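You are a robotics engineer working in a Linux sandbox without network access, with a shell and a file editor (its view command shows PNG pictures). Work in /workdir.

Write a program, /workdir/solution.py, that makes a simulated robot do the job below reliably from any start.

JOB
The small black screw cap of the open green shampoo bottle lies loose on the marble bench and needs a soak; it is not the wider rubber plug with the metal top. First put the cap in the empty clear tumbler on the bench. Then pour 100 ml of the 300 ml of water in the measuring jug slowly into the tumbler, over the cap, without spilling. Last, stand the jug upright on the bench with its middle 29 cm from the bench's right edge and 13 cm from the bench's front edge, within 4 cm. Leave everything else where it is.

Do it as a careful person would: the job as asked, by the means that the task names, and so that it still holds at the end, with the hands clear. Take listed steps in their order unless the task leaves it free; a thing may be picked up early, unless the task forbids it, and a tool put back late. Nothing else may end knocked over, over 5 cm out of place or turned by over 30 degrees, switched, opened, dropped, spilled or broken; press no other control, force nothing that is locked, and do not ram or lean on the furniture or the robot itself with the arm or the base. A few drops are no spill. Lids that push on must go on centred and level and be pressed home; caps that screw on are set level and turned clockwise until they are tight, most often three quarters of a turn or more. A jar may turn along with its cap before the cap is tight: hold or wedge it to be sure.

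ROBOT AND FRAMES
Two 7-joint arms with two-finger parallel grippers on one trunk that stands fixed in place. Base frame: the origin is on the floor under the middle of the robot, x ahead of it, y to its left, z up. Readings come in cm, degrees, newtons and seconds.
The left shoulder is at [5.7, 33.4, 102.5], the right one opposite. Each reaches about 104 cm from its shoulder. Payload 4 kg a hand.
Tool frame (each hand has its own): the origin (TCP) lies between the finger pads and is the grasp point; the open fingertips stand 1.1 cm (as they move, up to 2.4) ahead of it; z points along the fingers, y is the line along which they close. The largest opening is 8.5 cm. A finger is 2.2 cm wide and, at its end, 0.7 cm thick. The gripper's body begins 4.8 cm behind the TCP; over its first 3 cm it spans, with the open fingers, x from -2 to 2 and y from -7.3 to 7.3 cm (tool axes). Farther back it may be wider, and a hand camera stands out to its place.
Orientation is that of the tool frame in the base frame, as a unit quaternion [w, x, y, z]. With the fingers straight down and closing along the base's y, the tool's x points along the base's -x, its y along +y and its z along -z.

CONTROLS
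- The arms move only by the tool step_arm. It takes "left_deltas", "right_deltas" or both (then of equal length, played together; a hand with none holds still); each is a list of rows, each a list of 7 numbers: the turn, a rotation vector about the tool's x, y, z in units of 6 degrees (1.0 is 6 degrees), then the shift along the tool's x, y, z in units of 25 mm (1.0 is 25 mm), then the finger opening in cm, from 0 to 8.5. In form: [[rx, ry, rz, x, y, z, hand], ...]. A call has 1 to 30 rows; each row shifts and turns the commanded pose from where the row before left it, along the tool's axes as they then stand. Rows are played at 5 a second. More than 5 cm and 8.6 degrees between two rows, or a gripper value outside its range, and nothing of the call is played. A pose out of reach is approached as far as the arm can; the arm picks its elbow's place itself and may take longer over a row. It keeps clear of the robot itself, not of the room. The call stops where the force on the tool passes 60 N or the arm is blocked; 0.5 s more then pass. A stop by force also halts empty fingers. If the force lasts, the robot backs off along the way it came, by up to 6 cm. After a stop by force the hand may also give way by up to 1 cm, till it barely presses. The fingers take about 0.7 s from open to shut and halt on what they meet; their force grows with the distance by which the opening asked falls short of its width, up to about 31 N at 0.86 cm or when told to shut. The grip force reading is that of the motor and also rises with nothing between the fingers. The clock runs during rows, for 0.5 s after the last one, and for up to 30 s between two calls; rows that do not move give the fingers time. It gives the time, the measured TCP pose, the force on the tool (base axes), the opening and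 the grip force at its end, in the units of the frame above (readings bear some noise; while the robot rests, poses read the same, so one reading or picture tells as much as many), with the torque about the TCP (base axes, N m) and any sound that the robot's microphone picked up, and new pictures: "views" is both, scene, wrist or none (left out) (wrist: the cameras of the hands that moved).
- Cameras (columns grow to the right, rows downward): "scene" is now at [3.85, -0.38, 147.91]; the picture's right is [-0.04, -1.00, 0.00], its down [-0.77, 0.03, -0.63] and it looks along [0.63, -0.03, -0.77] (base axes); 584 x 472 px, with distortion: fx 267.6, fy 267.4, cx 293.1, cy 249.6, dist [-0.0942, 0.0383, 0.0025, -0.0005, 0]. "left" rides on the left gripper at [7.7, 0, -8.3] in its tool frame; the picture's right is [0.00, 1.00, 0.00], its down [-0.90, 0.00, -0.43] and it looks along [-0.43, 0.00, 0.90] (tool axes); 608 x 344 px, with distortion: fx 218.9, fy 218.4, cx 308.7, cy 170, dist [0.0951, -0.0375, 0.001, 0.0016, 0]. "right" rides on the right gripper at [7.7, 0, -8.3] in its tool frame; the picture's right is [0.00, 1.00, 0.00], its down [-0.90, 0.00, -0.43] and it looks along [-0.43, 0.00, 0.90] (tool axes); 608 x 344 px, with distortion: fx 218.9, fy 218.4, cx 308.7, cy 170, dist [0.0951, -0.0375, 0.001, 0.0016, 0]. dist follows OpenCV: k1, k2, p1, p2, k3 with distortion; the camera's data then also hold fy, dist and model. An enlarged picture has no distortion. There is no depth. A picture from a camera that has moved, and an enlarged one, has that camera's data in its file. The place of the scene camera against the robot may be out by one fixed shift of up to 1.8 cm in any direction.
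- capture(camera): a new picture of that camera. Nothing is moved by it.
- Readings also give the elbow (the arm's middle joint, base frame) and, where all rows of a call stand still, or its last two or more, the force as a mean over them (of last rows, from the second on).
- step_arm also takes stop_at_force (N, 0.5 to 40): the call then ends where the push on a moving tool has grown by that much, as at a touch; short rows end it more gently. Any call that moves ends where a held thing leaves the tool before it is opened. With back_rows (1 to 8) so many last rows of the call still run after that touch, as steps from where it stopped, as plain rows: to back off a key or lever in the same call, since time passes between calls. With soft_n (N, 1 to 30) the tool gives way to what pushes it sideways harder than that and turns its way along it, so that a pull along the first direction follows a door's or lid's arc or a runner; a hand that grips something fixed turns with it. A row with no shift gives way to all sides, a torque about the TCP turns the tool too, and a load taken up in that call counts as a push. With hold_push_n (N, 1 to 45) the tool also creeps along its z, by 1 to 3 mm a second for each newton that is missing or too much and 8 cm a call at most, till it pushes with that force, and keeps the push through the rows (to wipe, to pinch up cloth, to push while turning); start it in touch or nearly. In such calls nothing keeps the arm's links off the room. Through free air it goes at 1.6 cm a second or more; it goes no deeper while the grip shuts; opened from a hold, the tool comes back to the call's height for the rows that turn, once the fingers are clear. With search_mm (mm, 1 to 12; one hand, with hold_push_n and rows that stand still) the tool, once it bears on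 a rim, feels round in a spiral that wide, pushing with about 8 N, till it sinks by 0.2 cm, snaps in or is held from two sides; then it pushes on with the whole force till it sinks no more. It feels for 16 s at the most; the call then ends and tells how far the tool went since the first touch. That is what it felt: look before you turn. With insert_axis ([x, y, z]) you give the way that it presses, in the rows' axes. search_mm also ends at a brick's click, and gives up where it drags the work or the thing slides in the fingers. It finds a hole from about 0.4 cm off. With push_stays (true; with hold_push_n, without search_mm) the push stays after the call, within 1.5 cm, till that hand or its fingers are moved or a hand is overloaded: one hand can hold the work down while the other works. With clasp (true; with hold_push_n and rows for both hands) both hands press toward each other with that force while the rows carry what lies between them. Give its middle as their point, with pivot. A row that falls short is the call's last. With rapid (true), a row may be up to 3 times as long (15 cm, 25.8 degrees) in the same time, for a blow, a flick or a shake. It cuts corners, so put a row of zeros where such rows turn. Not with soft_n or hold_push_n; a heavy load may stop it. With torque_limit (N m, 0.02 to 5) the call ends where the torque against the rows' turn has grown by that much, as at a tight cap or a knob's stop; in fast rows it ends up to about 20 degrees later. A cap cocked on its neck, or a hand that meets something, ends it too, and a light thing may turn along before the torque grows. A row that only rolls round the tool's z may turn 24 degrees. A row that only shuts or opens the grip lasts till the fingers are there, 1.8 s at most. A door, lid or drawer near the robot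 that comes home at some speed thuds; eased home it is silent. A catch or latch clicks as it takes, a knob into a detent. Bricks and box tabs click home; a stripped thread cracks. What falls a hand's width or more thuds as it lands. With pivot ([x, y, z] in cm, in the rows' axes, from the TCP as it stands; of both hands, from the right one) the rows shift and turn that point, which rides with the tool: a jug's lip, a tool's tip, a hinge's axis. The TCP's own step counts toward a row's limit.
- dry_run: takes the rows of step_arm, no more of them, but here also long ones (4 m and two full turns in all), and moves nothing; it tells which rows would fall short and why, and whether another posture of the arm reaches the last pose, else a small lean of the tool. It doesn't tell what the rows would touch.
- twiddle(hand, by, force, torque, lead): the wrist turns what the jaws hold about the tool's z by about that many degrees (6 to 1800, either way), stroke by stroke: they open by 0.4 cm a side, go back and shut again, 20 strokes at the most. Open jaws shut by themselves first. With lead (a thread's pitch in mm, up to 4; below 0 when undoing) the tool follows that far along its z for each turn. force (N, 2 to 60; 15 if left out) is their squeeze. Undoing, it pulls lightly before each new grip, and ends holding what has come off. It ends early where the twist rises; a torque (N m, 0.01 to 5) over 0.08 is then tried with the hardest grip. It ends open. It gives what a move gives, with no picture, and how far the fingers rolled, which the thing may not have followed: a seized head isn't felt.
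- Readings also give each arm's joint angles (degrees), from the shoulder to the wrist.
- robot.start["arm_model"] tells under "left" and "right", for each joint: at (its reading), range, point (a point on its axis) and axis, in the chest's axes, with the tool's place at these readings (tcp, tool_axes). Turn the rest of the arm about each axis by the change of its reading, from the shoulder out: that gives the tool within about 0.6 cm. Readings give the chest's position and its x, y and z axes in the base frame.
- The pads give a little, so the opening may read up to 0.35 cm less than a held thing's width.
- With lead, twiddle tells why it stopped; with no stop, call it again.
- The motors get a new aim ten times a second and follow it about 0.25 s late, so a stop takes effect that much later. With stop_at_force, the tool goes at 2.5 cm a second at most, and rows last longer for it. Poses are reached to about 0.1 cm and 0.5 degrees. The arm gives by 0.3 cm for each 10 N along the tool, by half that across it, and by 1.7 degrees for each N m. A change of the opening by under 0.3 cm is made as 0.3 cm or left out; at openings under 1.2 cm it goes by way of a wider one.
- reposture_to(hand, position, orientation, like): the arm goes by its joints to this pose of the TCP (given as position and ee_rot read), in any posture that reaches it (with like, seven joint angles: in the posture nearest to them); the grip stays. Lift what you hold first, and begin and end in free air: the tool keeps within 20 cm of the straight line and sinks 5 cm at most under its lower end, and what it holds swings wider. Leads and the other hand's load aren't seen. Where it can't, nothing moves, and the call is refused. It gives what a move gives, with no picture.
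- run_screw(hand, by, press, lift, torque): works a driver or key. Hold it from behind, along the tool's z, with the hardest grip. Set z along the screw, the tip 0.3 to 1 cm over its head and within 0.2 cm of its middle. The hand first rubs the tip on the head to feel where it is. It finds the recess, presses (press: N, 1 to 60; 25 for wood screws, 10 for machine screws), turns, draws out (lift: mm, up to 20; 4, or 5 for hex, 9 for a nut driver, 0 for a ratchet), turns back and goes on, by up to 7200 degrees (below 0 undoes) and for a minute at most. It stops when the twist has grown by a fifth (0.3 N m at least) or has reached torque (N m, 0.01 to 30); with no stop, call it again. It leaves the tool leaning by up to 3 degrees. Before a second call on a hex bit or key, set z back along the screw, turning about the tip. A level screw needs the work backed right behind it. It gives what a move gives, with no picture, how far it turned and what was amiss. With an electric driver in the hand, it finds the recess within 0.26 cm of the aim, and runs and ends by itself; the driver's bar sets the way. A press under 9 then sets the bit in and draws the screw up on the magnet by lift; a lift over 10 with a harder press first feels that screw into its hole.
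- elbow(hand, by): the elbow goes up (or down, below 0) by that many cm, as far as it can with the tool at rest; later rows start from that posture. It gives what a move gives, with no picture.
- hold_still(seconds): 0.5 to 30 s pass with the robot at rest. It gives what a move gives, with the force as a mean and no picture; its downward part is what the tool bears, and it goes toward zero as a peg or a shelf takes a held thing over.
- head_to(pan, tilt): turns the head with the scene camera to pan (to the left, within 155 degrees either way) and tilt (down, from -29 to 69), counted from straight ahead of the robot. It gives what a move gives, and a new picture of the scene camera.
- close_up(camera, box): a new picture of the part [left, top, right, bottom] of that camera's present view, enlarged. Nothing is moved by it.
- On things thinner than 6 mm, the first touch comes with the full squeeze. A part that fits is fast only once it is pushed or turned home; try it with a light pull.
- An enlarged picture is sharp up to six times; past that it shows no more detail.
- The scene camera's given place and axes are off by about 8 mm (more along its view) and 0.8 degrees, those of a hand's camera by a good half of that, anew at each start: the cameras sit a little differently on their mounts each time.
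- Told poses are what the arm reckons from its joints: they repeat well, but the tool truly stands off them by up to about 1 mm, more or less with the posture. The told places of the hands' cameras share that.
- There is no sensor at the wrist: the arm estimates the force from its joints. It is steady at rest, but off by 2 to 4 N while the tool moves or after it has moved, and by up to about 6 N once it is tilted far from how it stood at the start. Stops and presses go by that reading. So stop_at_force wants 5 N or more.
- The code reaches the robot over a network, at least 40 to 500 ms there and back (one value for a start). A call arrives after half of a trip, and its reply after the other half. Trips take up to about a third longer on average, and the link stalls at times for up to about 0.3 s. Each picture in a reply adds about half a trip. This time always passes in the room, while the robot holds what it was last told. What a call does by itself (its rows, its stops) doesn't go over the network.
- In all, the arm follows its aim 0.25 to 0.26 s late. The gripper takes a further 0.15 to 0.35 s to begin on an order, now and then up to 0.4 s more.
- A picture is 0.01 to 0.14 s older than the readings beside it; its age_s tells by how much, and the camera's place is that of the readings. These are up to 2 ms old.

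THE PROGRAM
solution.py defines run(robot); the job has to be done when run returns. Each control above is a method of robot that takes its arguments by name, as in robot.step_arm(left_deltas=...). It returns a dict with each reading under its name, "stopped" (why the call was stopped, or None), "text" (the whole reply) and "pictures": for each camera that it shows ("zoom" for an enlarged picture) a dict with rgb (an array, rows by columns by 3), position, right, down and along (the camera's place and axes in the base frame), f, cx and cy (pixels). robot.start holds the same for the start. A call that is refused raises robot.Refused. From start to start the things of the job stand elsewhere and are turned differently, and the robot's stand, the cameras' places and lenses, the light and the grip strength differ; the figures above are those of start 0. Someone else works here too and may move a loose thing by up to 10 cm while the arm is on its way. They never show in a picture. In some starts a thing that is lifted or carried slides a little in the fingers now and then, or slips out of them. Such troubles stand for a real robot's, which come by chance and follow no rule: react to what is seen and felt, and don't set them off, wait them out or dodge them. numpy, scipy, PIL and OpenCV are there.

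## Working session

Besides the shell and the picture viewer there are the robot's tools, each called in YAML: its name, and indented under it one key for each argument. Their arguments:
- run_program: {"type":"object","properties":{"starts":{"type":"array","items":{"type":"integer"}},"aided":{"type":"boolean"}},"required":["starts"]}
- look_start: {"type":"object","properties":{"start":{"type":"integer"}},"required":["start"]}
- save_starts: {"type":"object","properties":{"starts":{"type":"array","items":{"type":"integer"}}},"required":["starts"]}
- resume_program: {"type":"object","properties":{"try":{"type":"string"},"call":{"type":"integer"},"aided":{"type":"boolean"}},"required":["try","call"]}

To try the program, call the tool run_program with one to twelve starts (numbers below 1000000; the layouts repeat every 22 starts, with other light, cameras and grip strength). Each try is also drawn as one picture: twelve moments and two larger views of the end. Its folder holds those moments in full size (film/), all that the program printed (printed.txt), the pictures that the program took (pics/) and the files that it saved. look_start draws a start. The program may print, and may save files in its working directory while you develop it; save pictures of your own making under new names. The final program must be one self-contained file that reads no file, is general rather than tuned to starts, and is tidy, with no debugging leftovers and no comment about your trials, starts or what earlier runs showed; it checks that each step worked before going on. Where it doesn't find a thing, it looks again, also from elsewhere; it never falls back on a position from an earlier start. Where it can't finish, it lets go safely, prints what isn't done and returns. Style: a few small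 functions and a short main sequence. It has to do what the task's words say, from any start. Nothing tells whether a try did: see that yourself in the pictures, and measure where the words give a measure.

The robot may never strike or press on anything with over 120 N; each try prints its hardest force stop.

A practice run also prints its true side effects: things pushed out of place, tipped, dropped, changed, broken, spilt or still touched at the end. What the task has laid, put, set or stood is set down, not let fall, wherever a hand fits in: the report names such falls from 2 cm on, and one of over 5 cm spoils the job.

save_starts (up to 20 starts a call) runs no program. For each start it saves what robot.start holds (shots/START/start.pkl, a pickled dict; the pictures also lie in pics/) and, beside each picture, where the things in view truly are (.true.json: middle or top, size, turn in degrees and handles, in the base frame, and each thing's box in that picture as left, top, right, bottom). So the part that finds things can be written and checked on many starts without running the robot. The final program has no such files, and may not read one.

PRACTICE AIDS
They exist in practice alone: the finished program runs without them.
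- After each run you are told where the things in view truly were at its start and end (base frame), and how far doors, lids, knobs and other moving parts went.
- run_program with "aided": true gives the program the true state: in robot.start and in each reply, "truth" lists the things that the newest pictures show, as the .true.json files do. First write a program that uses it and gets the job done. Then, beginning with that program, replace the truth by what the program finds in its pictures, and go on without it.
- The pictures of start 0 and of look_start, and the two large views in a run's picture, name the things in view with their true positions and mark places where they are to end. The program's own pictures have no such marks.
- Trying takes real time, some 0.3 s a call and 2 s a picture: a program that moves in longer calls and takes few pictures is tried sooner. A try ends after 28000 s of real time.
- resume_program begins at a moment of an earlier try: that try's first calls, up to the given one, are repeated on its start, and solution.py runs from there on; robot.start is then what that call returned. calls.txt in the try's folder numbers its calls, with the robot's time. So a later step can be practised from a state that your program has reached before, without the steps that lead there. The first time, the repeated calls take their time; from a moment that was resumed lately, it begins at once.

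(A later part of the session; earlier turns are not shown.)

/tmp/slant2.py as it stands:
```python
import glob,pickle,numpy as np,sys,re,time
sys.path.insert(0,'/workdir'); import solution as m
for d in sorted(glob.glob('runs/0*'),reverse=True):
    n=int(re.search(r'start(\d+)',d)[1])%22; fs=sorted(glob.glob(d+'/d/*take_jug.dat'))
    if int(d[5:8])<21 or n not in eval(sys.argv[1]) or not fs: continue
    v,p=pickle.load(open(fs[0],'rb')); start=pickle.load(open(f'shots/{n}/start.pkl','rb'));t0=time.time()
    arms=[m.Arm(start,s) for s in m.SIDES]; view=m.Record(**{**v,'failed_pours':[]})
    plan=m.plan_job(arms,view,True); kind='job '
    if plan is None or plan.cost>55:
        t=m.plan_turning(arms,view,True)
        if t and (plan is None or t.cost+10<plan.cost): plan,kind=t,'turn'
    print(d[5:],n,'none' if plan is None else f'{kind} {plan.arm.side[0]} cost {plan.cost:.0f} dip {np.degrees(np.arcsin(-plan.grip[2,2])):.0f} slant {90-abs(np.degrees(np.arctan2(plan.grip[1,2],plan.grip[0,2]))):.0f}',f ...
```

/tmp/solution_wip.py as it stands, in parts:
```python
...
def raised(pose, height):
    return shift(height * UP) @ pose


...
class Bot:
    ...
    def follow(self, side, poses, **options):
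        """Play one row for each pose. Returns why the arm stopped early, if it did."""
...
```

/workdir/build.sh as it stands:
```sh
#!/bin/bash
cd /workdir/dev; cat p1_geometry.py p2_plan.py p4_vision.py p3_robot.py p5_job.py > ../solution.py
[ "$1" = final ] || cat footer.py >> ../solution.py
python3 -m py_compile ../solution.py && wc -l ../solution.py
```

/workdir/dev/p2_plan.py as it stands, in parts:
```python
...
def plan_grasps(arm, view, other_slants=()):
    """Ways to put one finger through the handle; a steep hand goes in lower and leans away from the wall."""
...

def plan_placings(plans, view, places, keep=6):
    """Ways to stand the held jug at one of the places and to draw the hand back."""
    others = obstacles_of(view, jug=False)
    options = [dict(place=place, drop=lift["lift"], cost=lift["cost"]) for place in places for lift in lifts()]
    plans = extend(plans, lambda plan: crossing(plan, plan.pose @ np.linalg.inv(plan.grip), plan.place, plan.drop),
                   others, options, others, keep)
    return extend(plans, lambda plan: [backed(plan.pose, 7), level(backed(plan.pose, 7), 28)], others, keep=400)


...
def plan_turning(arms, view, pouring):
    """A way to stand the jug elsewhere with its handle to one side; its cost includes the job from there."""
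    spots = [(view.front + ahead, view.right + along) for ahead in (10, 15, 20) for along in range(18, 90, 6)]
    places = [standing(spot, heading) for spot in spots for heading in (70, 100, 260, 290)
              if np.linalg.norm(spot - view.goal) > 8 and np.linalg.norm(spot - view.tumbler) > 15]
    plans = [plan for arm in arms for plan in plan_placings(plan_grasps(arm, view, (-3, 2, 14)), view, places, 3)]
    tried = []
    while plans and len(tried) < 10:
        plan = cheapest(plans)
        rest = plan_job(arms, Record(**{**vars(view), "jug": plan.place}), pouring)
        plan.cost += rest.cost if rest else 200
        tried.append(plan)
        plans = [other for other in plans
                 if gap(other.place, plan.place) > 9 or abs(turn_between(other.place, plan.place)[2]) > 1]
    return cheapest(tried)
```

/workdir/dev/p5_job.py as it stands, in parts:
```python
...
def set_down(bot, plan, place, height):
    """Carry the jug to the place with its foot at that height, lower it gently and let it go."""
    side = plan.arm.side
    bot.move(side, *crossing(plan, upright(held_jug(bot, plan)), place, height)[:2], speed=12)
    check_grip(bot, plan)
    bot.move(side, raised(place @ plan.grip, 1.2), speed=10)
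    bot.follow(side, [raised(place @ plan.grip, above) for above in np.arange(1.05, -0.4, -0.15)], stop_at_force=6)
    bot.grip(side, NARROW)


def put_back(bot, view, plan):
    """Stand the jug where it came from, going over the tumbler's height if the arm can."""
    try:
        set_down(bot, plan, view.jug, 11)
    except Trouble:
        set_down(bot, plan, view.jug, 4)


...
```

View /tmp/m.png

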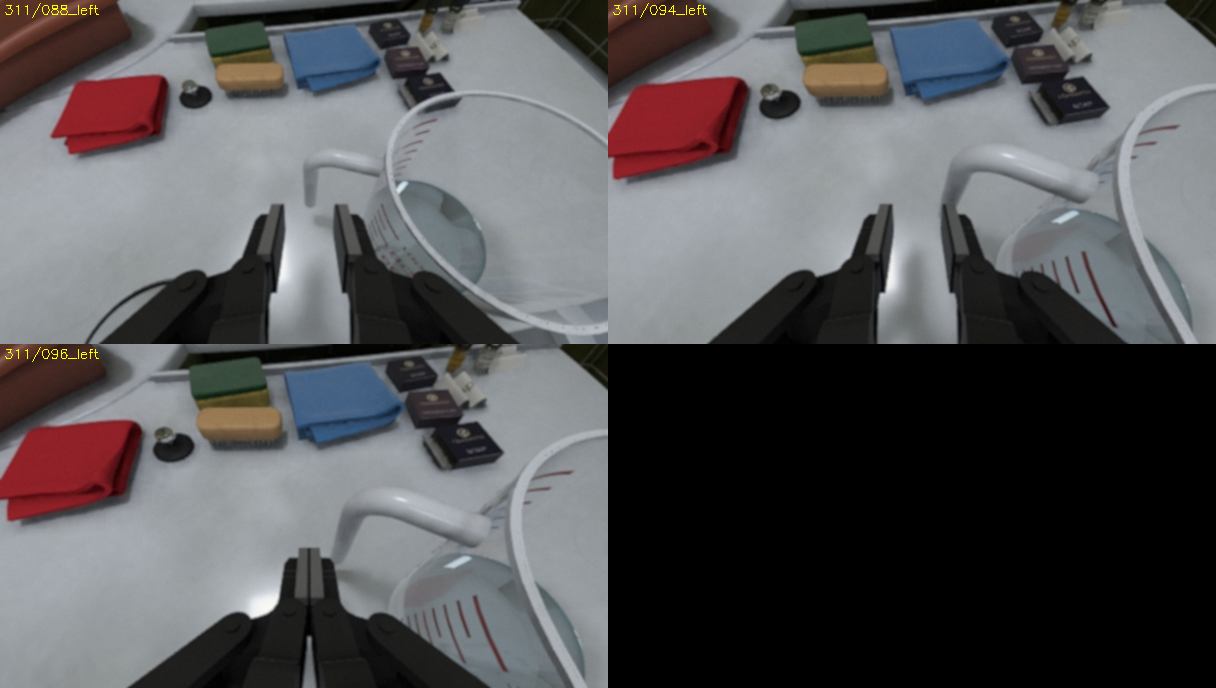

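```bash
cd /workdir; export OMP_NUM_THREADS=1; python3 - <<'EOF'
def sub(path, old, new, n=1):
    s=open(path).read(); assert s.count(old)==n, (path, old, s.count(old)); open(path,'w').write(s.replace(old,new))
sub('dev/p2_plan.py', 'plan_grasps(arm, view, (-3, 2, 14)), view, places, 3)', 'plan_grasps(arm, view, (0, 14)), view, places)')
sub('dev/p2_plan.py', 'def plan_placings(plans, view, places, keep=6):', 'def plan_placings(plans, view, places):')
sub('dev/p2_plan.py', 'others, options, others, keep)', 'others, options, others, keep=6)')
sub('dev/p5_job.py', 'set_down(bot, plan, view.jug, 11)', 'set_down(bot, plan, view.jug, 12)')
sub('dev/p5_job.py', '''raised(place @ plan.grip, 1.2), speed=10)
    bot.follow(side, [raised(place @ plan.grip, above) for above in np.arange(1.05, -0.4, -0.15)], stop_at_force=6)''',
'''raised(place @ plan.grip, 1.8), speed=10)
    bot.follow(side, [raised(place @ plan.grip, above) for above in np.arange(1.65, -0.8, -0.15)], stop_at_force=6)''')
EOF
./build.sh final; timeout 570 python3 /tmp/slant2.py "(0,3,8,16)"
```

```text
1066 ../solution.py
032_start267 3 turn l cost 82 dip 36 slant 0 16s
032_start250 8 turn r cost 50 dip 36 slant 14 16s
032_start245 3 turn l cost 90 dip 36 slant 0 18s
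032_start242 0 turn r cost 81 dip 36 slant 0 13s
031_start311 3 turn l cost 79 dip 36 slant 0 18s
029_start258 16 job  r cost 66 dip 36 slant 7 17s
029_start236 16 job  r cost 64 dip 36 slant 7 17s
028_start236 16 job  l cost 62 dip 36 slant 7 18s
028_start223 3 turn l cost 79 dip 36 slant 0 18s
028_start220 0 turn r cost 78 dip 36 slant 0 14s
026_start236 16 job  l cost 51 dip 36 slant 7 1s
023_start201 3 turn l cost 87 dip 36 slant 0 17s
022_start184 8 turn r cost 49 dip 36 slant 14 16s
021_start170 16 job  r cost 148 dip 36 slant 7 17s
021_start157 3 turn l cost 86 dip 36 slant 0 22s
021_start154 0 turn r cost 69 dip 36 slant 0 14s
```

```bash
cd /workdir; sed -i 's/np.arange(1.65, -0.8, -0.15)/np.arange(1.65, -0.4, -0.15)/' dev/p5_job.py; ./build.sh; awk 'length>120' dev/p[1-5]_*.py
```

```text
1153 ../solution.py
```

run_program:
  starts: [250,264,289,272,236,283,286,294]
  aided: true

```text
start 250: the program ran to its end; ended at 239 s after 117 calls; force stops 0; side effects: none; picture: runs/036_start250/film.png
truly, at the start (base frame, cm): lid middle [77.0, 29.0, 80.8], turned -90.0 degrees; tumbler middle [73.1, 6.5, 84.6], turned -161.0 degrees; measuring jug middle [77.6, -14.4, 87.3], turned -164.0 degrees; front strip top [77.8, 2.2, 80.0], turned -90.0 degrees; bathroom door middle [32.5, 87.1, 100.4], turned to 0.0 degrees (shut 0.0, open 88.0); door knob middle [62.4, 86.5, 98.5], turned to -0.0 degrees (shut 0.0, open 60.0)
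truly, at the end (base frame, cm): lid middle [71.9, 7.4, 83.2], turned -103.0 degrees; tumbler middle [73.1, 6.5, 84.6], turned -161.0 degrees; measuring jug middle [79.0, -26.7, 87.3], turned -58.0 degrees; front strip top [77.8, 2.2, 80.0], turned -90.0 degrees; bathroom door middle [32.5, 87.1, 100.4], turned to 0.0 degrees (shut 0.0, open 88.0)
truly, parts that move: bathroom door turns from 0 (shut) to 88 (open) degrees: 0 at the start, 0 to 0 on the way, 0 at the end; door knob turns from 0 (shut) to 60 (open) degrees: -0 at the start, -0 to -0 on the way, -0 at the end; spray trigger turns from 0 (shut) to 20 (open) degrees: -0 at the start, -0 to -0 on the way, -0 at the end; empty soap box flap turns from 0 (shut) to 88 (open) degrees: 62 at the start, 62 to 62 on the way, 62 at the end; shower cap box flap turns from 0 (shut) to 88 (open) degrees: 0 at the start, 0 to 0 on the way, 0 at the end; soap box flap turns from 0 (shut) to 88 (open) degrees: 0 at the start, 0 to 0 on the way, 0 at the end
Trouble: reposture_to was refused: it found no way there; nothing moved.
The cap is in the tumbler.
About 97 ml have been poured.
The jug stands at its place.

start 264: the program ran to its end; ended at 290 s after 110 calls; force stops 0; side effects: none; picture: runs/036_start264/film.png
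truly, at the start (base frame, cm): lid middle [72.0, 24.0, 80.8], turned -90.0 degrees; tumbler middle [66.2, 5.6, 84.6], turned 119.0 degrees; measuring jug middle [72.5, -20.8, 87.3], turned 158.0 degrees; front strip top [72.8, -2.7, 80.0], turned -90.0 degrees; shampoo miniature middle [62.3, 38.1, 82.7], turned 40.0 degrees
truly, at the end (base frame, cm): tumbler middle [66.2, 5.6, 84.6], turned 119.0 degrees; measuring jug middle [74.3, -28.3, 87.3], turned 59.0 degrees; front strip top [72.8, -2.7, 80.0], turned -90.0 degrees; bathroom door middle [27.5, 82.1, 100.4], turned to 0.0 degrees (shut 0.0, open 88.0)
truly, parts that move: bathroom door turns from 0 (shut) to 88 (open) degrees: 0 at the start, 0 to 0 on the way, 0 at the end; door knob turns from 0 (shut) to 60 (open) degrees: -0 at the start, -0 to -0 on the way, -0 at the end; spray trigger turns from 0 (shut) to 20 (open) degrees: -0 at the start, -0 to -0 on the way, -0 at the end; soap box flap turns from 0 (shut) to 88 (open) degrees: 0 at the start, 0 to 0 on the way, 0 at the end; empty soap box flap turns from 0 (shut) to 88 (open) degrees: 62 at the start, 62 to 62 on the way, 62 at the end; shower cap box flap turns from 0 (shut) to 88 (open) degrees: 0 at the start, 0 to 0 on the way, 0 at the end
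The cap is in the tumbler.
About 101 ml have been poured.
The jug stands at its place.

start 289: the program ran to its end; ended at 274 s after 112 calls; force stops 0; side effects: none; picture: runs/036_start289/film.png
truly, at the start (base frame, cm): lid middle [77.0, 34.0, 80.8], turned -90.0 degrees; tumbler middle [69.5, 8.5, 84.6], turned 56.0 degrees; measuring jug middle [74.3, -8.9, 87.3], turned 69.0 degrees; front strip top [77.8, 7.2, 80.0], turned -90.0 degrees; bathroom door middle [32.5, 92.1, 100.4], turned to 0.0 degrees (shut 0.0, open 88.0)
truly, at the end (base frame, cm): tumbler middle [69.5, 8.5, 84.6], turned 56.0 degrees; measuring jug middle [79.3, -18.3, 87.3], turned 63.0 degrees; front strip top [77.8, 7.2, 80.0], turned -90.0 degrees; bathroom door middle [32.5, 92.1, 100.4], turned to 0.0 degrees (shut 0.0, open 88.0)
truly, parts that move: bathroom door turns from 0 (shut) to 88 (open) degrees: 0 at the start, 0 to 0 on the way, 0 at the end; spray trigger turns from 0 (shut) to 20 (open) degrees: -0 at the start, -0 to -0 on the way, -0 at the end; empty soap box flap turns from 0 (shut) to 88 (open) degrees: 62 at the start, 62 to 62 on the way, 62 at the end; shower cap box flap turns from 0 (shut) to 88 (open) degrees: 0 at the start, 0 to 0 on the way, 0 at the end; soap box flap turns from 0 (shut) to 88 (open) degrees: 0 at the start, 0 to 0 on the way, 0 at the end
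The cap is in the tumbler.
About 107 ml have been poured.
The jug stands at its place.

start 272: the program ran to its end; ended at 254 s after 110 calls; force stops 0; side effects: none; picture: runs/036_start272/film.png
truly, at the start (base frame, cm): lid middle [77.0, 29.0, 80.8], turned -90.0 degrees; tumbler middle [73.1, 6.5, 84.6], turned -161.0 degrees; measuring jug middle [77.6, -14.4, 87.3], turned -164.0 degrees; front strip top [77.8, 2.3, 80.0], turned -90.0 degrees; bathroom door middle [32.5, 87.1, 100.4], turned to 0.0 degrees (shut 0.0, open 88.0)
truly, at the end (base frame, cm): lid middle [73.6, 7.4, 83.3], turned -96.0 degrees; tumbler middle [73.1, 6.5, 84.6], turned -161.0 degrees; measuring jug middle [78.9, -25.6, 87.3], turned -58.0 degrees; front strip top [77.8, 2.3, 80.0], turned -90.0 degrees; bathroom door middle [32.5, 87.1, 100.4], turned to 0.0 degrees (shut 0.0, open 88.0)
truly, parts that move: bathroom door turns from 0 (shut) to 88 (open) degrees: 0 at the start, 0 to 0 on the way, 0 at the end; spray trigger turns from 0 (shut) to 20 (open) degrees: -0 at the start, -0 to -0 on the way, -0 at the end; empty soap box flap turns from 0 (shut) to 88 (open) degrees: 62 at the start, 62 to 62 on the way, 62 at the end; shower cap box flap turns from 0 (shut) to 88 (open) degrees: 0 at the start, 0 to 0 on the way, 0 at the end; soap box flap turns from 0 (shut) to 88 (open) degrees: 0 at the start, 0 to 0 on the way, 0 at the end
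The cap is in the tumbler.
About 100 ml have been poured.
The jug stands at its place.

start 236: the program ran to its end; ended at 538 s after 264 calls; force stops 0; side effects: shampoo/cap on the floor; shampoo was pushed out of place; picture: runs/036_start236/film.png
truly, at the start (base frame, cm): lid middle [77.0, 29.0, 80.8], turned -90.0 degrees; tumbler middle [71.7, -7.1, 84.6], turned -129.0 degrees; measuring jug middle [88.6, -11.9, 87.3], turned 86.0 degrees; front strip top [77.8, 2.3, 80.0], turned -90.0 degrees; bathroom door middle [32.5, 87.1, 100.4], turned to 0.0 degrees (shut 0.0, open 88.0)
truly, at the end (base frame, cm): tumbler middle [71.7, -7.1, 84.6], turned -129.0 degrees; measuring jug middle [88.6, -11.9, 87.3], turned 86.0 degrees; front strip top [77.8, 2.3, 80.0], turned -90.0 degrees; bathroom door middle [32.5, 87.1, 100.4], turned to 0.0 degrees (shut 0.0, open 88.0)
truly, parts that move: bathroom door turns from 0 (shut) to 88 (open) degrees: 0 at the start, 0 to 0 on the way, 0 at the end; spray trigger turns from 0 (shut) to 20 (open) degrees: -0 at the start, -0 to -0 on the way, -0 at the end; empty soap box flap turns from 0 (shut) to 88 (open) degrees: 62 at the start, 62 to 62 on the way, 62 at the end; shower cap box flap turns from 0 (shut) to 88 (open) degrees: 0 at the start, 0 to 0 on the way, 0 at the end; soap box flap turns from 0 (shut) to 88 (open) degrees: 0 at the start, 0 to 0 on the way, 0 at the end
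Trouble: the left hand did not arrive: stopped in row 23 (left hand): the held thing left the tool; the commanded pose is now the measured one.
Trouble: the cap is not seen.
Trouble: the cap is not seen.
Trouble: the cap is not seen.
Trouble: the cap is not seen.
Trouble: the cap is not seen.
Trouble: the cap is not seen.
Trouble: the cap is not seen.
Trouble: the cap is not seen.
Trouble: the cap is not seen.
Trouble: the cap is not seen.
NOT DONE: the cap is not in the tumbler.
NOT DONE: about 0 ml have been poured.
NOT DONE: the jug is not at its place.

start 283: the program ran to its end; ended at 255 s after 113 calls; force stops 0; side effects: none; picture: runs/036_start283/film.png
truly, at the start (base frame, cm): lid middle [72.0, 34.0, 80.8], turned -90.0 degrees; tumbler middle [75.4, 41.8, 84.6], turned 21.0 degrees; measuring jug middle [70.1, 0.3, 87.3], turned -129.0 degrees; front strip top [72.8, 7.2, 80.0], turned -90.0 degrees
truly, at the end (base frame, cm): tumbler middle [75.4, 41.8, 84.6], turned 21.0 degrees; measuring jug middle [72.5, -19.5, 87.3], turned -139.0 degrees; front strip top [72.8, 7.2, 80.0], turned -90.0 degrees; bathroom door middle [27.5, 92.1, 100.4], turned to 0.0 degrees (shut 0.0, open 88.0)
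truly, parts that move: bathroom door turns from 0 (shut) to 88 (open) degrees: 0 at the start, 0 to 0 on the way, 0 at the end; spray trigger turns from 0 (shut) to 20 (open) degrees: -0 at the start, -0 to -0 on the way, -0 at the end; empty soap box flap turns from 0 (shut) to 88 (open) degrees: 62 at the start, 62 to 62 on the way, 62 at the end; shower cap box flap turns from 0 (shut) to 88 (open) degrees: 0 at the start, 0 to 0 on the way, 0 at the end; soap box flap turns from 0 (shut) to 88 (open) degrees: 0 at the start, 0 to 0 on the way, 0 at the end
The cap is in the tumbler.
About 107 ml have been poured.
The jug stands at its place.

start 286: the program ran to its end; ended at 248 s after 113 calls; force stops 0; side effects: none; picture: runs/036_start286/film.png
truly, at the start (base frame, cm): lid middle [72.0, 24.0, 80.8], turned -90.0 degrees; tumbler middle [66.2, 5.6, 84.6], turned 119.0 degrees; measuring jug middle [72.5, -20.8, 87.3], turned 158.0 degrees; front strip top [72.8, -2.8, 80.0], turned -90.0 degrees; shampoo miniature middle [62.3, 38.1, 82.7], turned 40.0 degrees
truly, at the end (base frame, cm): tumbler middle [66.2, 5.6, 84.6], turned 119.0 degrees; measuring jug middle [73.9, -29.3, 87.3], turned 60.0 degrees; front strip top [72.8, -2.8, 80.0], turned -90.0 degrees; bathroom door middle [27.5, 82.1, 100.4], turned to 0.0 degrees (shut 0.0, open 88.0)
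truly, parts that move: bathroom door turns from 0 (shut) to 88 (open) degrees: 0 at the start, 0 to 0 on the way, 0 at the end; door knob turns from 0 (shut) to 60 (open) degrees: -0 at the start, -0 to -0 on the way, -0 at the end; spray trigger turns from 0 (shut) to 20 (open) degrees: -0 at the start, -0 to -0 on the way, -0 at the end; soap box flap turns from 0 (shut) to 88 (open) degrees: 0 at the start, 0 to 0 on the way, 0 at the end; shower cap box flap turns from 0 (shut) to 88 (open) degrees: 0 at the start, 0 to 0 on the way, 0 at the end
The cap is in the tumbler.
About 108 ml have been poured.
The jug stands at its place.

start 294: the program ran to its end; ended at 262 s after 112 calls; force stops 0; side effects: none; picture: runs/036_start294/film.png
truly, at the start (base frame, cm): lid middle [77.0, 29.0, 80.8], turned -90.0 degrees; tumbler middle [73.1, 6.5, 84.6], turned -161.0 degrees; measuring jug middle [77.6, -14.4, 87.3], turned -164.0 degrees; front strip top [77.8, 2.3, 80.0], turned -90.0 degrees
truly, at the end (base frame, cm): lid middle [73.2, 6.5, 83.6], turned -91.0 degrees; tumbler middle [73.1, 6.5, 84.6], turned -161.0 degrees; measuring jug middle [79.2, -25.6, 87.3], turned -38.0 degrees; front strip top [77.8, 2.3, 80.0], turned -90.0 degrees; bathroom door middle [32.5, 87.1, 100.4], turned to 0.0 degrees (shut 0.0, open 88.0)
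truly, parts that move: bathroom door turns from 0 (shut) to 88 (open) degrees: 0 at the start, 0 to 0 on the way, 0 at the end; spray trigger turns from 0 (shut) to 20 (open) degrees: -0 at the start, -0 to -0 on the way, -0 at the end; empty soap box flap turns from 0 (shut) to 88 (open) degrees: 62 at the start, 62 to 62 on the way, 62 at the end; shower cap box flap turns from 0 (shut) to 88 (open) degrees: 0 at the start, 0 to 0 on the way, 0 at the end; soap box flap turns from 0 (shut) to 88 (open) degrees: 0 at the start, 0 to 0 on the way, 0 at the end
The cap is in the tumbler.
About 104 ml have been poured.
The jug stands at its place.
```

```bash
cd /workdir && ls && ls runs | tail -30 && wc -l dev/p*.py && cat runs/036_start236/printed.txt | head -80
```

```text
__pycache__
build.sh
dev
pics
runs
shots
solution.py
start0
030_start312
030_start313
030_start314
030_start315
030_start316
030_start317
030_start318
030_start319
031_start311
032_start242
032_start245
032_start250
032_start252
032_start254
032_start257
032_start260
032_start261
032_start267
032_start282
033_start311
034_start311
035_start311
036_start236
036_start250
036_start264
036_start272
036_start283
036_start286
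036_start289
036_start294
  140 dev/p1_geometry.py
  279 dev/p2_plan.py
  101 dev/p3_robot.py
  209 dev/p4_vision.py
  337 dev/p5_job.py
   18 dev/plan_test.py
   17 dev/pourlib.py
 1101 total
Trouble: the left hand did not arrive: stopped in row 23 (left hand): the held thing left the tool; the commanded pose is now the measured one.
Trouble: the cap is not seen.
Trouble: the cap is not seen.
Trouble: the cap is not seen.
Trouble: the cap is not seen.
Trouble: the cap is not seen.
Trouble: the cap is not seen.
Trouble: the cap is not seen.
Trouble: the cap is not seen.
Trouble: the cap is not seen.
Trouble: the cap is not seen.
NOT DONE: the cap is not in the tumbler.
NOT DONE: about 0 ml have been poured.
NOT DONE: the jug is not at its place.
```

```bash
cd /workdir && cat dev/p5_job.py
```

```text
# ---------------------------------------------------------------- looking round

def viewpoints(bot, panorama):
    """The head's picture, and then, as long as they are asked for, pictures from above by the hands."""
    yield panorama
    for bends, side in product(((30, 65, 57), (10, 98, 44)), SIDES):
        bot.grip(side, 8.5)
        bot.swing(side, bot.arms[side].posture(-10 * SIDES[side], *bends))
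        picture = bot.hand_picture(side)
        bot.park(side)
        yield picture


def find_vessel(bot, panorama, name, score):
    """The place of a vessel's foot, its height too being judged by the size of its rim."""
    for picture in viewpoints(bot, panorama):
        place, _ = locate(picture, score, (80, 0, BENCH_Z), (22, 62, 0), 0.3)
        place, quality = locate(picture, score, place, (3, 2, 3), 0.2)
        if quality > 0.33:
            return place, picture
    raise Trouble(f"the {name} is not seen")


def on_bench(picture, score, place):
    return locate(picture, score, [*place[:2], BENCH_Z], (3, 2, 0), 0.2)[0][:2]


def jug_pose(picture, place):
    """The jug's heading shows in its handle, its scales and the gap in its white rim at the spout."""
    place, _ = locate(picture, rim_score, place, (3, 2, 3), 0.2)
    poses = shift(place) @ spin("z", np.arange(360))
    spouts = carry(poses, ring(JUG_R, JUG_H, 180)[np.arange(-9, 10)])
    scores = bar_score(picture, carry(poses, HANDLE), 0.6) + scale_score(picture, poses)
    return standing(on_bench(picture, rim_score, place), np.argmax(scores - white_line_score(picture, spouts)))


def survey(bot):
    """Where the vessels and the bench's edges are, seen with both arms out of the way."""
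    withdraw(bot)
    panorama = bot.panorama()
    tumbler, tumbler_picture = find_vessel(bot, panorama, "tumbler", tumbler_score)
    jug, jug_picture = find_vessel(bot, panorama, "jug", rim_score)
    if not bot.head_offset.any() and tumbler_picture is jug_picture:
        bot.head_offset[2] = BENCH_Z - (tumbler[2] + jug[2]) / 2
        panorama.eye += bot.head_offset
    if jug_picture is panorama:
        jug_picture = bot.head_picture(jug + 7 * UP, 26)
    front = find_edge(panorama, [(66, y, BENCH_Z - 2) for y in (-45, -5)], np.array([1, 0, 0]), 14)
    right = find_edge(panorama, [(front + x, -55, BENCH_Z) for x in (1, 42)], np.array([0, 1, 0]), 14) - 0.5
    return Record(tumbler=on_bench(tumbler_picture, tumbler_score, tumbler), jug=jug_pose(jug_picture, jug),
                  front=front, right=right, goal=np.array([front + FROM_FRONT, right + FROM_RIGHT]),
                  eye=panorama.eye), panorama


def find_cap(bot, panorama, view):
    """The cap's place on the bench, or None if it lies in the tumbler."""
    middle, spans = (view.front + 15, view.right + 56, CAP_Z), (14, 55, 0)
    for picture in viewpoints(bot, panorama):
        place, quality = locate(picture, cap_score, middle, spans)
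        inside, inside_quality = locate(picture, cap_score, [*view.tumbler, CAP_Z + TUMBLER_FLOOR], (3, 3, 0))
        if inside_quality > max(0.55, quality - 0.1) and np.linalg.norm(inside[:2] - view.tumbler) < 3.0:
            return None
        if quality > 0.65 and np.linalg.norm(place[:2] - view.tumbler) > TUMBLER_R + 0.5:
            return place[:2]
    raise Trouble("the cap is not seen")


def realign(bot, view, error):
    """Correct the head camera, and what it has seen, by the error that a hand camera shows."""
    bot.head_offset[:2] += error
    for places in (view.cap, view.tumbler, view.goal, view.jug[:2, 3], view.clutter[:, :2]):
        places += error


def displacement(bot, score, place):
    """How far from the place the head sees a vessel now; zero if it is hidden."""
    picture = bot.head_picture([*place, BENCH_Z + 9], 34)
    found, quality = locate(picture, score, [*place, BENCH_Z], (11, 11, 0))
    return found[:2] - place if quality > 0.33 else np.zeros(2)


def confirm_tumbler(bot, view):
    if np.linalg.norm(displacement(bot, tumbler_score, view.tumbler)) > 1.5:
        raise Trouble("the tumbler has moved")


def confirm_vessels(bot, view):
    confirm_tumbler(bot, view)
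    if np.linalg.norm(displacement(bot, rim_score, view.jug[:2, 3])) > 1.5:
        raise Trouble("the jug has moved")


# ---------------------------------------------------------------- the cap

def pick_cap(bot, view, plan):
    side = plan.arm.side
    bot.grip(side, 4.2)
    bot.swing(side, plan.first)
    for span, height in ((4, 8), (1.2, 0)):
        found, quality = locate(bot.hand_picture(side), cap_score, [*view.cap, CAP_Z], (span, span, 0), 0.2)
        error = found[:2] - view.cap
        if quality < 0.3 or np.linalg.norm(bot.head_offset[:2] + error) > 4.5:
            raise Trouble("the cap has moved")
        realign(bot, view, error)
        confirm_vessels(bot, view)
        grasp = cap_pose(view.cap, *plan.style)
        bot.move(side, level(grasp, height) if height else grasp, speed=12)
    if not 1.3 < bot.grip(side, 0) < 2.7:
        raise Trouble("the fingers missed the cap")


def drop_cap(bot, view, side):
    """Go over the tumbler until the hand camera sees it right below, then lower the cap into it."""
    for _ in range(4):
        plan = cheapest(plan_drops([bot.here(side)], view))
        if plan is None:
            raise Trouble("the cap can't be taken to the tumbler")
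        bot.move(side, level(bot.pose(side), 17), lookout(plan.pose))
        found, quality = locate(bot.hand_picture(side), tumbler_score, [*view.tumbler, BENCH_Z], (11, 11, 0), 0.25)
        if quality < 0.25:
            break
        error, view.tumbler = found[:2] - view.tumbler, found[:2]
        if np.linalg.norm(error) < 1.5:
            inside = shift([*error, 0]) @ plan.pose
            bot.move(side, level(inside, 16), inside, speed=8)
            bot.grip(side, NARROW)
            bot.move(side, level(inside, 16))
            return
    raise Trouble("the tumbler is not seen from above")


def move_cap(bot, view):
    plan = cheapest([plan for arm in bot.arms.values() for plan in plan_cap(arm, view)])
    if plan is None:
        raise Trouble("no hand can get at the cap")
    side = plan.arm.side
    pick_cap(bot, view, plan)
    source = bot.pose(side)
    try:
        drop_cap(bot, view, side)
    except Trouble:
        if 1.3 < bot.grip(side, 0) < 2.7:
            bot.move(side, level(bot.pose(side), 17), level(source, 17), source)
        raise
    withdraw(bot)
    realign(bot, view, -displacement(bot, tumbler_score, view.tumbler))


# ---------------------------------------------------------------- the jug

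def take_jug(bot, view, plan):
    side, bot.at_jug = plan.arm.side, True
    bot.grip(side, NARROW)
    bot.swing(side, plan.first)
    confirm_vessels(bot, view)
    bot.move(side, backed(view.jug @ plan.grip, 7))
    confirm_vessels(bot, view)
    found, quality = fit_jug(bot.hand_picture(side), view.jug, (1, 1.3, 0.2, 0.3, 0.3, 5))
    error = (found - view.jug)[:2, 3]
    if quality < 0.35 or np.linalg.norm(error) > 3:
        raise Trouble("the jug's handle is not where it was seen")
    view.jug, plan.place = upright(found), shift([*error, 0]) @ plan.place
    bot.move(side, backed(view.jug @ plan.grip, 5), view.jug @ plan.grip, speed=8)
    if not 0.8 < bot.grip(side, 0) < 1.7:
        raise Trouble("the fingers missed the handle")


def held_jug(bot, plan):
    return bot.pose(plan.arm.side) @ np.linalg.inv(plan.grip)


def check_grip(bot, plan):
    """See how the jug sits in the fingers now, as it may have slid, and bring it where it is meant to be."""
    side, meant = plan.arm.side, held_jug(bot, plan)
    found, quality = fit_jug(bot.hand_picture(side), meant, (0.15, 1.5, 1.5, 2.5, 2.5, 5))
    if quality > 0.3:
        plan.grip = np.linalg.inv(found) @ bot.pose(side)
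        bot.move(side, meant @ plan.grip, speed=4)


def set_down(bot, plan, place, height):
    """Carry the jug to the place with its foot at that height, lower it gently and let it go."""
    side = plan.arm.side
    bot.move(side, *crossing(plan, upright(held_jug(bot, plan)), place, height)[:2], speed=12)
    check_grip(bot, plan)
    bot.move(side, raised(place @ plan.grip, 1.8), speed=10)
    bot.follow(side, [raised(place @ plan.grip, above) for above in np.arange(1.65, -0.4, -0.15)], stop_at_force=6)
    bot.grip(side, NARROW)


def put_back(bot, view, plan):
    """Stand the jug where it came from, going over the tumbler's height if the arm can."""
    try:
        set_down(bot, plan, view.jug, 12)
    except Trouble:
        set_down(bot, plan, view.jug, 4)


def tip(bot, view, plan, tilt, rate):
    """Tip the jug along its pouring path, at so many degrees a second."""
    start = np.degrees(np.arccos(min(1, held_jug(bot, plan)[2, 2])))
    tilts = np.linspace(start, tilt, int(5 * abs(tilt - start) / rate) + 2)[1:]
    poses = [lip_pose(view.tumbler, plan.heading, angle, plan.lift) @ plan.grip for angle in tilts]
    stopped = bot.follow(plan.arm.side, poses)
    if stopped or gap(bot.pose(plan.arm.side), poses[-1]) > 0.8:
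        raise Trouble(f"the jug could not be tipped: {stopped or 'the hand fell short'}")


def read_tumbler(bot, view):
    """The tumbler's place and the water in it, by the head camera."""
    picture = bot.head_picture([*view.tumbler, BENCH_Z + 5], 17)
    foot, quality = locate(picture, tumbler_score, [*view.tumbler, BENCH_Z], (2, 2, 0), 0.25)
    if quality < 0.33:
        raise Trouble("the tumbler is not seen under the jug")
    return foot[:2], water_volume(picture, foot)


def missing_tilt(done):
    return (WANTED_ML - AFTERFLOW_ML - done.ml) / ML_PER_DEGREE


def pour_round(bot, view, plan, done):
    """Tip by small steps while the water rises, the last step by what is missing; then stop and read."""
    tilt, estimates = max(DRY_TILT + 4, done.tilt), []
    aim = tilt + max(0.2, missing_tilt(done))
    tip(bot, view, plan, tilt, 8)
    while tilt < min(aim, LAST_TILT):
        done.tilt = tilt = aim if aim < tilt + 1.7 else tilt + 1.4
        tip(bot, view, plan, tilt, 2.5)
        _, volume = read_tumbler(bot, view)
        if tilt < aim and volume:
            done.ml = volume
            estimates.append(tilt + missing_tilt(done))
            aim = np.mean(estimates[-3:])
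        elif not done.ml:
            aim = tilt + missing_tilt(done)
    tip(bot, view, plan, DRY_TILT, 15)
    done.ml = read_tumbler(bot, view)[1] or (WANTED_ML if done.ml else 0)


def pour(bot, view, plan, done):
    beside = lip_pose(view.tumbler, plan.heading, 0, plan.lift)
    bot.move(plan.arm.side, *crossing(plan, view.jug, beside, plan.lift)[:2], speed=12)
    check_grip(bot, plan)
    confirm_tumbler(bot, view)
    try:
        tip(bot, view, plan, DRY_TILT, 14)
        check_grip(bot, plan)
        view.tumbler, volume = read_tumbler(bot, view)
        done.ml = volume or done.ml
        while not poured(done):
            pour_round(bot, view, plan, done)
    except Trouble:
        view.failed_pours.append((plan.arm.side, plan.heading))
        done.tilt -= 3
        raise
    finally:
        tip(bot, view, plan, 0, 16)


def move_jug(bot, view, done):
    """Pour, if that is still to do, and stand the jug at its place; or else turn it for a better grasp."""
    arms, pouring = bot.arms.values(), not poured(done)
    plan = plan_job(arms, view, pouring)
    if plan is None or plan.cost > 55:
        turning = plan_turning(arms, view, pouring)
        if turning and (plan is None or turning.cost + 10 < plan.cost):
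            plan, pouring = turning, False
    if plan is None:
        raise Trouble("no hand can get at the jug")
    take_jug(bot, view, plan)
    try:
        if pouring:
            pour(bot, view, plan, done)
        set_down(bot, plan, plan.place, plan.drop)
    except Trouble:
        if bot.holds(plan.arm.side):
            put_back(bot, view, plan)
        raise


# ---------------------------------------------------------------- the job

def withdraw(bot):
    """Set down what a hand still holds, draw it out of the jug's handle or else straight up, and park both arms."""
    for side in SIDES:
        pose = bot.pose(side)
        if bot.opening[side] == 0:
            if bot.holds(side) and pose[2, 3] > BENCH_Z + BAR[2] + 2.5:
                bot.follow(side, [raised(pose, -depth) for depth in np.arange(0.4, pose[2, 3] - BENCH_Z - 3, 0.4)],
                           stop_at_force=6)
            bot.grip(side, NARROW)
            pose = bot.pose(side)
        height = pose[2, 3] - BENCH_Z
        if height < 20 and bot.at_jug:
            bot.move(side, backed(pose, 7), level(backed(pose, 7), 28))
        elif height < 20:
            bot.move(side, level(pose, max(height, 16)), shift([-5, 0, 0]) @ level(pose, 22))
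        bot.park(side)


def poured(done):
    return done.ml >= WANTED_ML - 7 or done.tilt >= LAST_TILT


def next_step(bot, done, failed_pours):
    """Look at the bench and do the first thing that is not done."""
    view, panorama = survey(bot)
    cap = None if done.cap else find_cap(bot, panorama, view)
    done.cap = cap is None
    done.jug = np.linalg.norm(carry(view.jug, [JUG_MIDDLE])[0, :2] - view.goal) < 1.6
    view.cap = view.tumbler.copy() if done.cap else cap
    view.clutter, view.failed_pours = find_clutter(panorama, view), failed_pours
    if not done.cap:
        move_cap(bot, view)
    elif not (poured(done) and done.jug):
        done.jug = False
        move_jug(bot, view, done)


def attempt(step, *arguments):
    try:
        step(*arguments)
    except Trouble as trouble:
        print(f"Trouble: {trouble}.")


def run(robot):
    bot, done, failed_pours = Bot(robot), Record(cap=False, ml=0.0, tilt=0.0, jug=False), []
    for _ in range(12):
        attempt(next_step, bot, done, failed_pours)
        attempt(withdraw, bot)
        if done.cap and poured(done) and done.jug:
            break
    print("The cap is in the tumbler." if done.cap else "NOT DONE: the cap is not in the tumbler.")
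    print("About" if abs(done.ml - WANTED_ML) < 15 else "NOT DONE: about", f"{done.ml:.0f} ml have been poured.")
    print("The jug stands at its place." if done.jug else "NOT DONE: the jug is not at its place.")
```

```bash
cd /workdir && cat dev/p1_geometry.py dev/p3_robot.py
```

```text
"""Put the shampoo cap in the tumbler, pour 100 ml over it, stand the jug at its place.

Lengths are in cm and angles in degrees. A pose is a 4 x 4 matrix in the base frame.
"""
from itertools import cycle, product
from types import SimpleNamespace as Record

import cv2
import numpy as np
from scipy import ndimage
from scipy.spatial import cKDTree
from scipy.spatial.transform import Rotation

# The job.
WANTED_ML = 100.0
FROM_RIGHT, FROM_FRONT = 29.0, 13.0

# The things. The jug's frame has its origin under its axis and x toward the spout.
BENCH_Z = 80.0
CAP_Z = BENCH_Z + 0.85
TUMBLER_R, TUMBLER_FOOT_R, TUMBLER_H, TUMBLER_FLOOR, ML_PER_CM = 3.85, 3.5, 9.1, 1.1, 36.2
JUG_R, JUG_FOOT_R, JUG_H = 5.76, 4.8, 14.55
JUG_MIDDLE = np.array([-1.2, 0.0, 0.0])
LIP = np.array([5.85, 0.0, 14.5])
BAR = np.array([-10.05, 0.0, 10.4])
HANDLE = np.array([(x, 0, 13.1) for x in np.arange(-6.2, -8.7, -0.6)]
                  + [(-9.2, 0, 12.98), (-9.66, 0, 12.66), (-9.98, 0, 12.2)]
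                  + [(-10.05, 0, z) for z in np.arange(11.6, 4.2, -0.6)])
SCALE_HEIGHTS = (1.7, 3.07, 4.37, 5.65, 6.87, 8.0, 9.15, 10.27, 11.3, 12.3)
SCALE_BEARINGS = (117.5, 201.0)

# Pouring: no water runs at DRY_TILT, and some still follows while the jug is tipped back.
DRY_TILT, LAST_TILT, ML_PER_DEGREE, AFTERFLOW_ML = 54.0, 78.0, 17.5, 8.5

# The fingers open only this far in the tumbler and in the jug's handle, so that their links touch neither.
NARROW = 2.7

# Balls (x, y, z, radius) that cover a hand, in its tool frame.
FINGER_BALLS = [(0, y, z, 1.2) for y in (-2.2, 2.2) for z in (1.2, -0.8)]
HAND_BALLS = np.array(
    FINGER_BALLS
    + [(0, side * y, z, 2.1) for side in (-1, 1) for y, z in ((3.1, -3.6), (4.9, -7.2))]
    + [(0, 0, z, 4.2) for z in (-9, -13, -17, -21, -26)]
    + [(-3.9, 0, -10.8, 3.0), (8.3, 0, -10.4, 2.4), (5.8, -2.6, -15.6, 3.0), (5.8, 2.6, -15.6, 3.0)])
SIDES = {"left": 1, "right": -1}
UP = np.array([0.0, 0.0, 1.0])


class Trouble(Exception):
    """A step did not work out."""


# ---------------------------------------------------------------- geometry

def shift(offset):
    pose = np.tile(np.eye(4), (*np.shape(offset)[:-1], 1, 1))
    pose[..., :3, 3] = offset
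    return pose


def spin(axes, angles):
    rotation = Rotation.from_euler(axes, angles, degrees=True).as_matrix()
    pose = np.tile(np.eye(4), (*rotation.shape[:-2], 1, 1))
    pose[..., :3, :3] = rotation
    return pose


def tool_pose(position, heading, dip):
    """The fingers point along heading, dip below level, with the camera on top."""
    return shift(position) @ spin("z", heading) @ spin("y", dip + 90) @ spin("z", 180)


def standing(place, heading=0.0):
    return shift([place[0], place[1], BENCH_Z]) @ spin("z", heading)


def upright(pose):
    return standing(pose[:2, 3], bearing(pose[:2, 0]))


def raised(pose, height):
    return shift(height * UP) @ pose


def backed(pose, distance):
    return pose @ shift(-distance * UP)


def carry(pose, points):
    """Points given in the frame of each pose, in the base frame."""
    return np.asarray(points) @ np.swapaxes(pose[..., :3, :3], -1, -2) + pose[..., None, :3, 3]


def bearing(vector):
    return np.degrees(np.arctan2(vector[1], vector[0]))


def ring(radius, height, count=72):
    angles = np.linspace(0, 2 * np.pi, count, endpoint=False)
    return np.column_stack([radius * np.cos(angles), radius * np.sin(angles), np.full(count, height)])


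def turn_between(first, second):
    """The rotation vector, in the first pose's axes, that leads to the second."""
    relative = np.swapaxes(first[..., :3, :3], -1, -2) @ second[..., :3, :3]
    return Rotation.from_matrix(relative).as_rotvec(degrees=True)


def blend(first, second, part):
    pose = first + part * (second - first)
    turn = Rotation.from_rotvec(part * turn_between(first, second), degrees=True)
    pose[..., :3, :3] = first[..., :3, :3] @ turn.as_matrix()
    return pose


def gap(first, second):
    return np.linalg.norm(first[..., :3, 3] - second[..., :3, 3], axis=-1)


def jug_shell(count=12):
    """Points on the jug's foot, wall and handle, in its frame."""
    wall = [ring(np.interp(z, (0, JUG_H), (JUG_FOOT_R, JUG_R)), z, count) for z in np.linspace(0, JUG_H, 6)]
    handle = [(BAR[0] - 0.5, 0, z) for z in (4, 7, 10, 13)] + [(-8, 0, 13.6)]
    return np.vstack([*wall, ring(2.0, 0, 4), handle])


def tumbler_shell(place):
    rings = np.linspace((TUMBLER_FOOT_R, 1), (TUMBLER_R, TUMBLER_H), 7)
    return carry(standing(place), np.vstack([ring(radius, height, 24) for radius, height in rings]))


def lip_pose(tumbler, heading, tilt, lift=3.0):
    """The jug's pose on its way from upright beside the tumbler to pouring into it."""
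    tilts = (0, 30, 45, 55, 62, 70, 80)
    ahead = np.interp(tilt, tilts, (-7.0, -2.8, -1.0, 0.0, 0.0, 0.0, 0.0))
    height = np.interp(tilt, tilts, (17.5, 15.2, 13.8, 13.0, 12.2, 11.5, 11.0))
    height += (lift - 3) * max(0, 1 - tilt / 55)
    return standing(tumbler, heading) @ shift([ahead, 0, height]) @ spin("y", tilt) @ shift(-LIP)


# ---------------------------------------------------------------- the robot

class Bot:
    """The robot with its latest readings."""

    def __init__(self, robot):
        self.robot, self.state = robot, dict(robot.start)
        self.arms = {side: Arm(robot.start, side) for side in SIDES}
        self.opening = dict.fromkeys(SIDES, 8.5)
        self.at_jug = False
        self.head = None
        self.head_offset = np.zeros(3)
        self.hand_offsets = {side: (np.zeros(3), 0.0) for side in SIDES}

    def call(self, control, **arguments):
        try:
            reply = getattr(self.robot, control)(**arguments)
        except self.robot.Refused as refusal:
            raise Trouble(f"{control} was refused: {refusal}") from None
        self.state.update(reply)
        return reply

    def pose(self, side):
        pose = shift(self.state[f"{side}_position"])
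        pose[:3, :3] = Rotation.from_quat(np.roll(self.state[f"{side}_ee_rot"], -1)).as_matrix()
        return pose

    def follow(self, side, poses, **options):
        """Play one row for each pose. Returns why the arm stopped early, if it did."""
        rows = [[*turn_between(a, b) / 6, *(np.linalg.inv(a) @ b)[:3, 3] / 2.5, self.opening[side]]
                for a, b in zip([self.pose(side), *poses], poses)]
        for first in range(0, len(rows), 30):
            deltas = {f"{side}_deltas": np.array(rows[first:first + 30]).tolist()}
            stopped = self.call("step_arm", **deltas, **options)["stopped"]
            if stopped:
                return stopped
        return None

    def move(self, side, *stations, speed=15.0, **options):
        """Go through the stations, easing in and out, and make sure of arriving."""
        poses = []
        for a, b in zip([self.pose(side), *stations], stations):
            length = max(gap(a, b), np.linalg.norm(turn_between(a, b)) / 2.2)
            count = int(7.9 * length / speed) + 1
            poses += [blend(a, b, (1 - np.cos(np.pi * step / count)) / 2) for step in range(1, count + 1)]
        stopped = self.follow(side, poses, **options)
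        reached = self.pose(side)
        if stopped or gap(reached, stations[-1]) > 0.8 or np.linalg.norm(turn_between(reached, stations[-1])) > 3:
            raise Trouble(f"the {side} hand did not arrive: {stopped or 'it fell short'}")

    def swing(self, side, joints):
        """Take an empty hand through free air to the posture."""
        pose = self.arms[side].forward(joints[None])[0][0]
        orientation = np.roll(Rotation.from_matrix(pose[:3, :3]).as_quat(), 1)
        reply = self.call("reposture_to", hand=side, position=pose[:3, 3].tolist(),
                          orientation=orientation.tolist(), like=joints.tolist())
        if reply["stopped"]:
            raise Trouble(f"the {side} arm was stopped: {reply['stopped']}")

    def park(self, side):
        if np.abs(self.state[f"{side}_joint angles"] - self.arms[side].parked).max() > 8:
            self.swing(side, self.arms[side].parked)

    def grip(self, side, opening):
        """Drive the fingers and return the width at which they end."""
        self.opening[side] = opening
        self.call("step_arm", **{f"{side}_deltas": [[0, 0, 0, 0, 0, 0, opening]]})
        return self.state[f"{side}_opening"]

    def holds(self, side):
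        return self.opening[side] == 0 and self.state[f"{side}_opening"] > 0.6

    def here(self, side):
        """A plan that starts from the arm's present posture."""
        joints = np.array(self.state[f"{side}_joint angles"])
        return Record(arm=self.arms[side], joints=joints, pose=self.pose(side), cost=0.0)

    def zoom(self, place, size):
        """The data of the head camera's enlarged picture of a place, size cm high."""
        rows, columns = self.head.light.shape
        middle = self.head.pixels(place - self.head_offset)
        half = self.head.focal * size / 2 / np.linalg.norm(place - self.head.eye) * (columns / rows, 1)
        box = np.clip([middle - half, middle + half], 0, (columns, rows)).round().astype(int)
        return self.call("close_up", camera="scene", box=box.ravel().tolist())["pictures"]["zoom"]

    def head_picture(self, place, size):
        return Picture(self.zoom(np.array(place), size), self.head_offset)

    def panorama(self):
        """The whole bench, put together from three enlarged pictures."""
        self.head = Picture(self.call("head_to", pan=0, tilt=42)["pictures"]["scene"])
        return Picture(stitch([self.zoom(np.array([78, y, BENCH_Z]), 46) for y in (42, 0, -42)]), self.head_offset)

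    def hand_picture(self, side):
        data, tool = self.call("capture", camera=side)["pictures"][side], self.pose(side)
        if self.opening[side] > 0:
            fit = pad_offset(Picture(data), tool, self.state[f"{side}_opening"])
            self.hand_offsets[side] = max(fit, self.hand_offsets[side], key=lambda pair: pair[1])
        return Picture(data, tool[:3, :3] @ self.hand_offsets[side][0])
```

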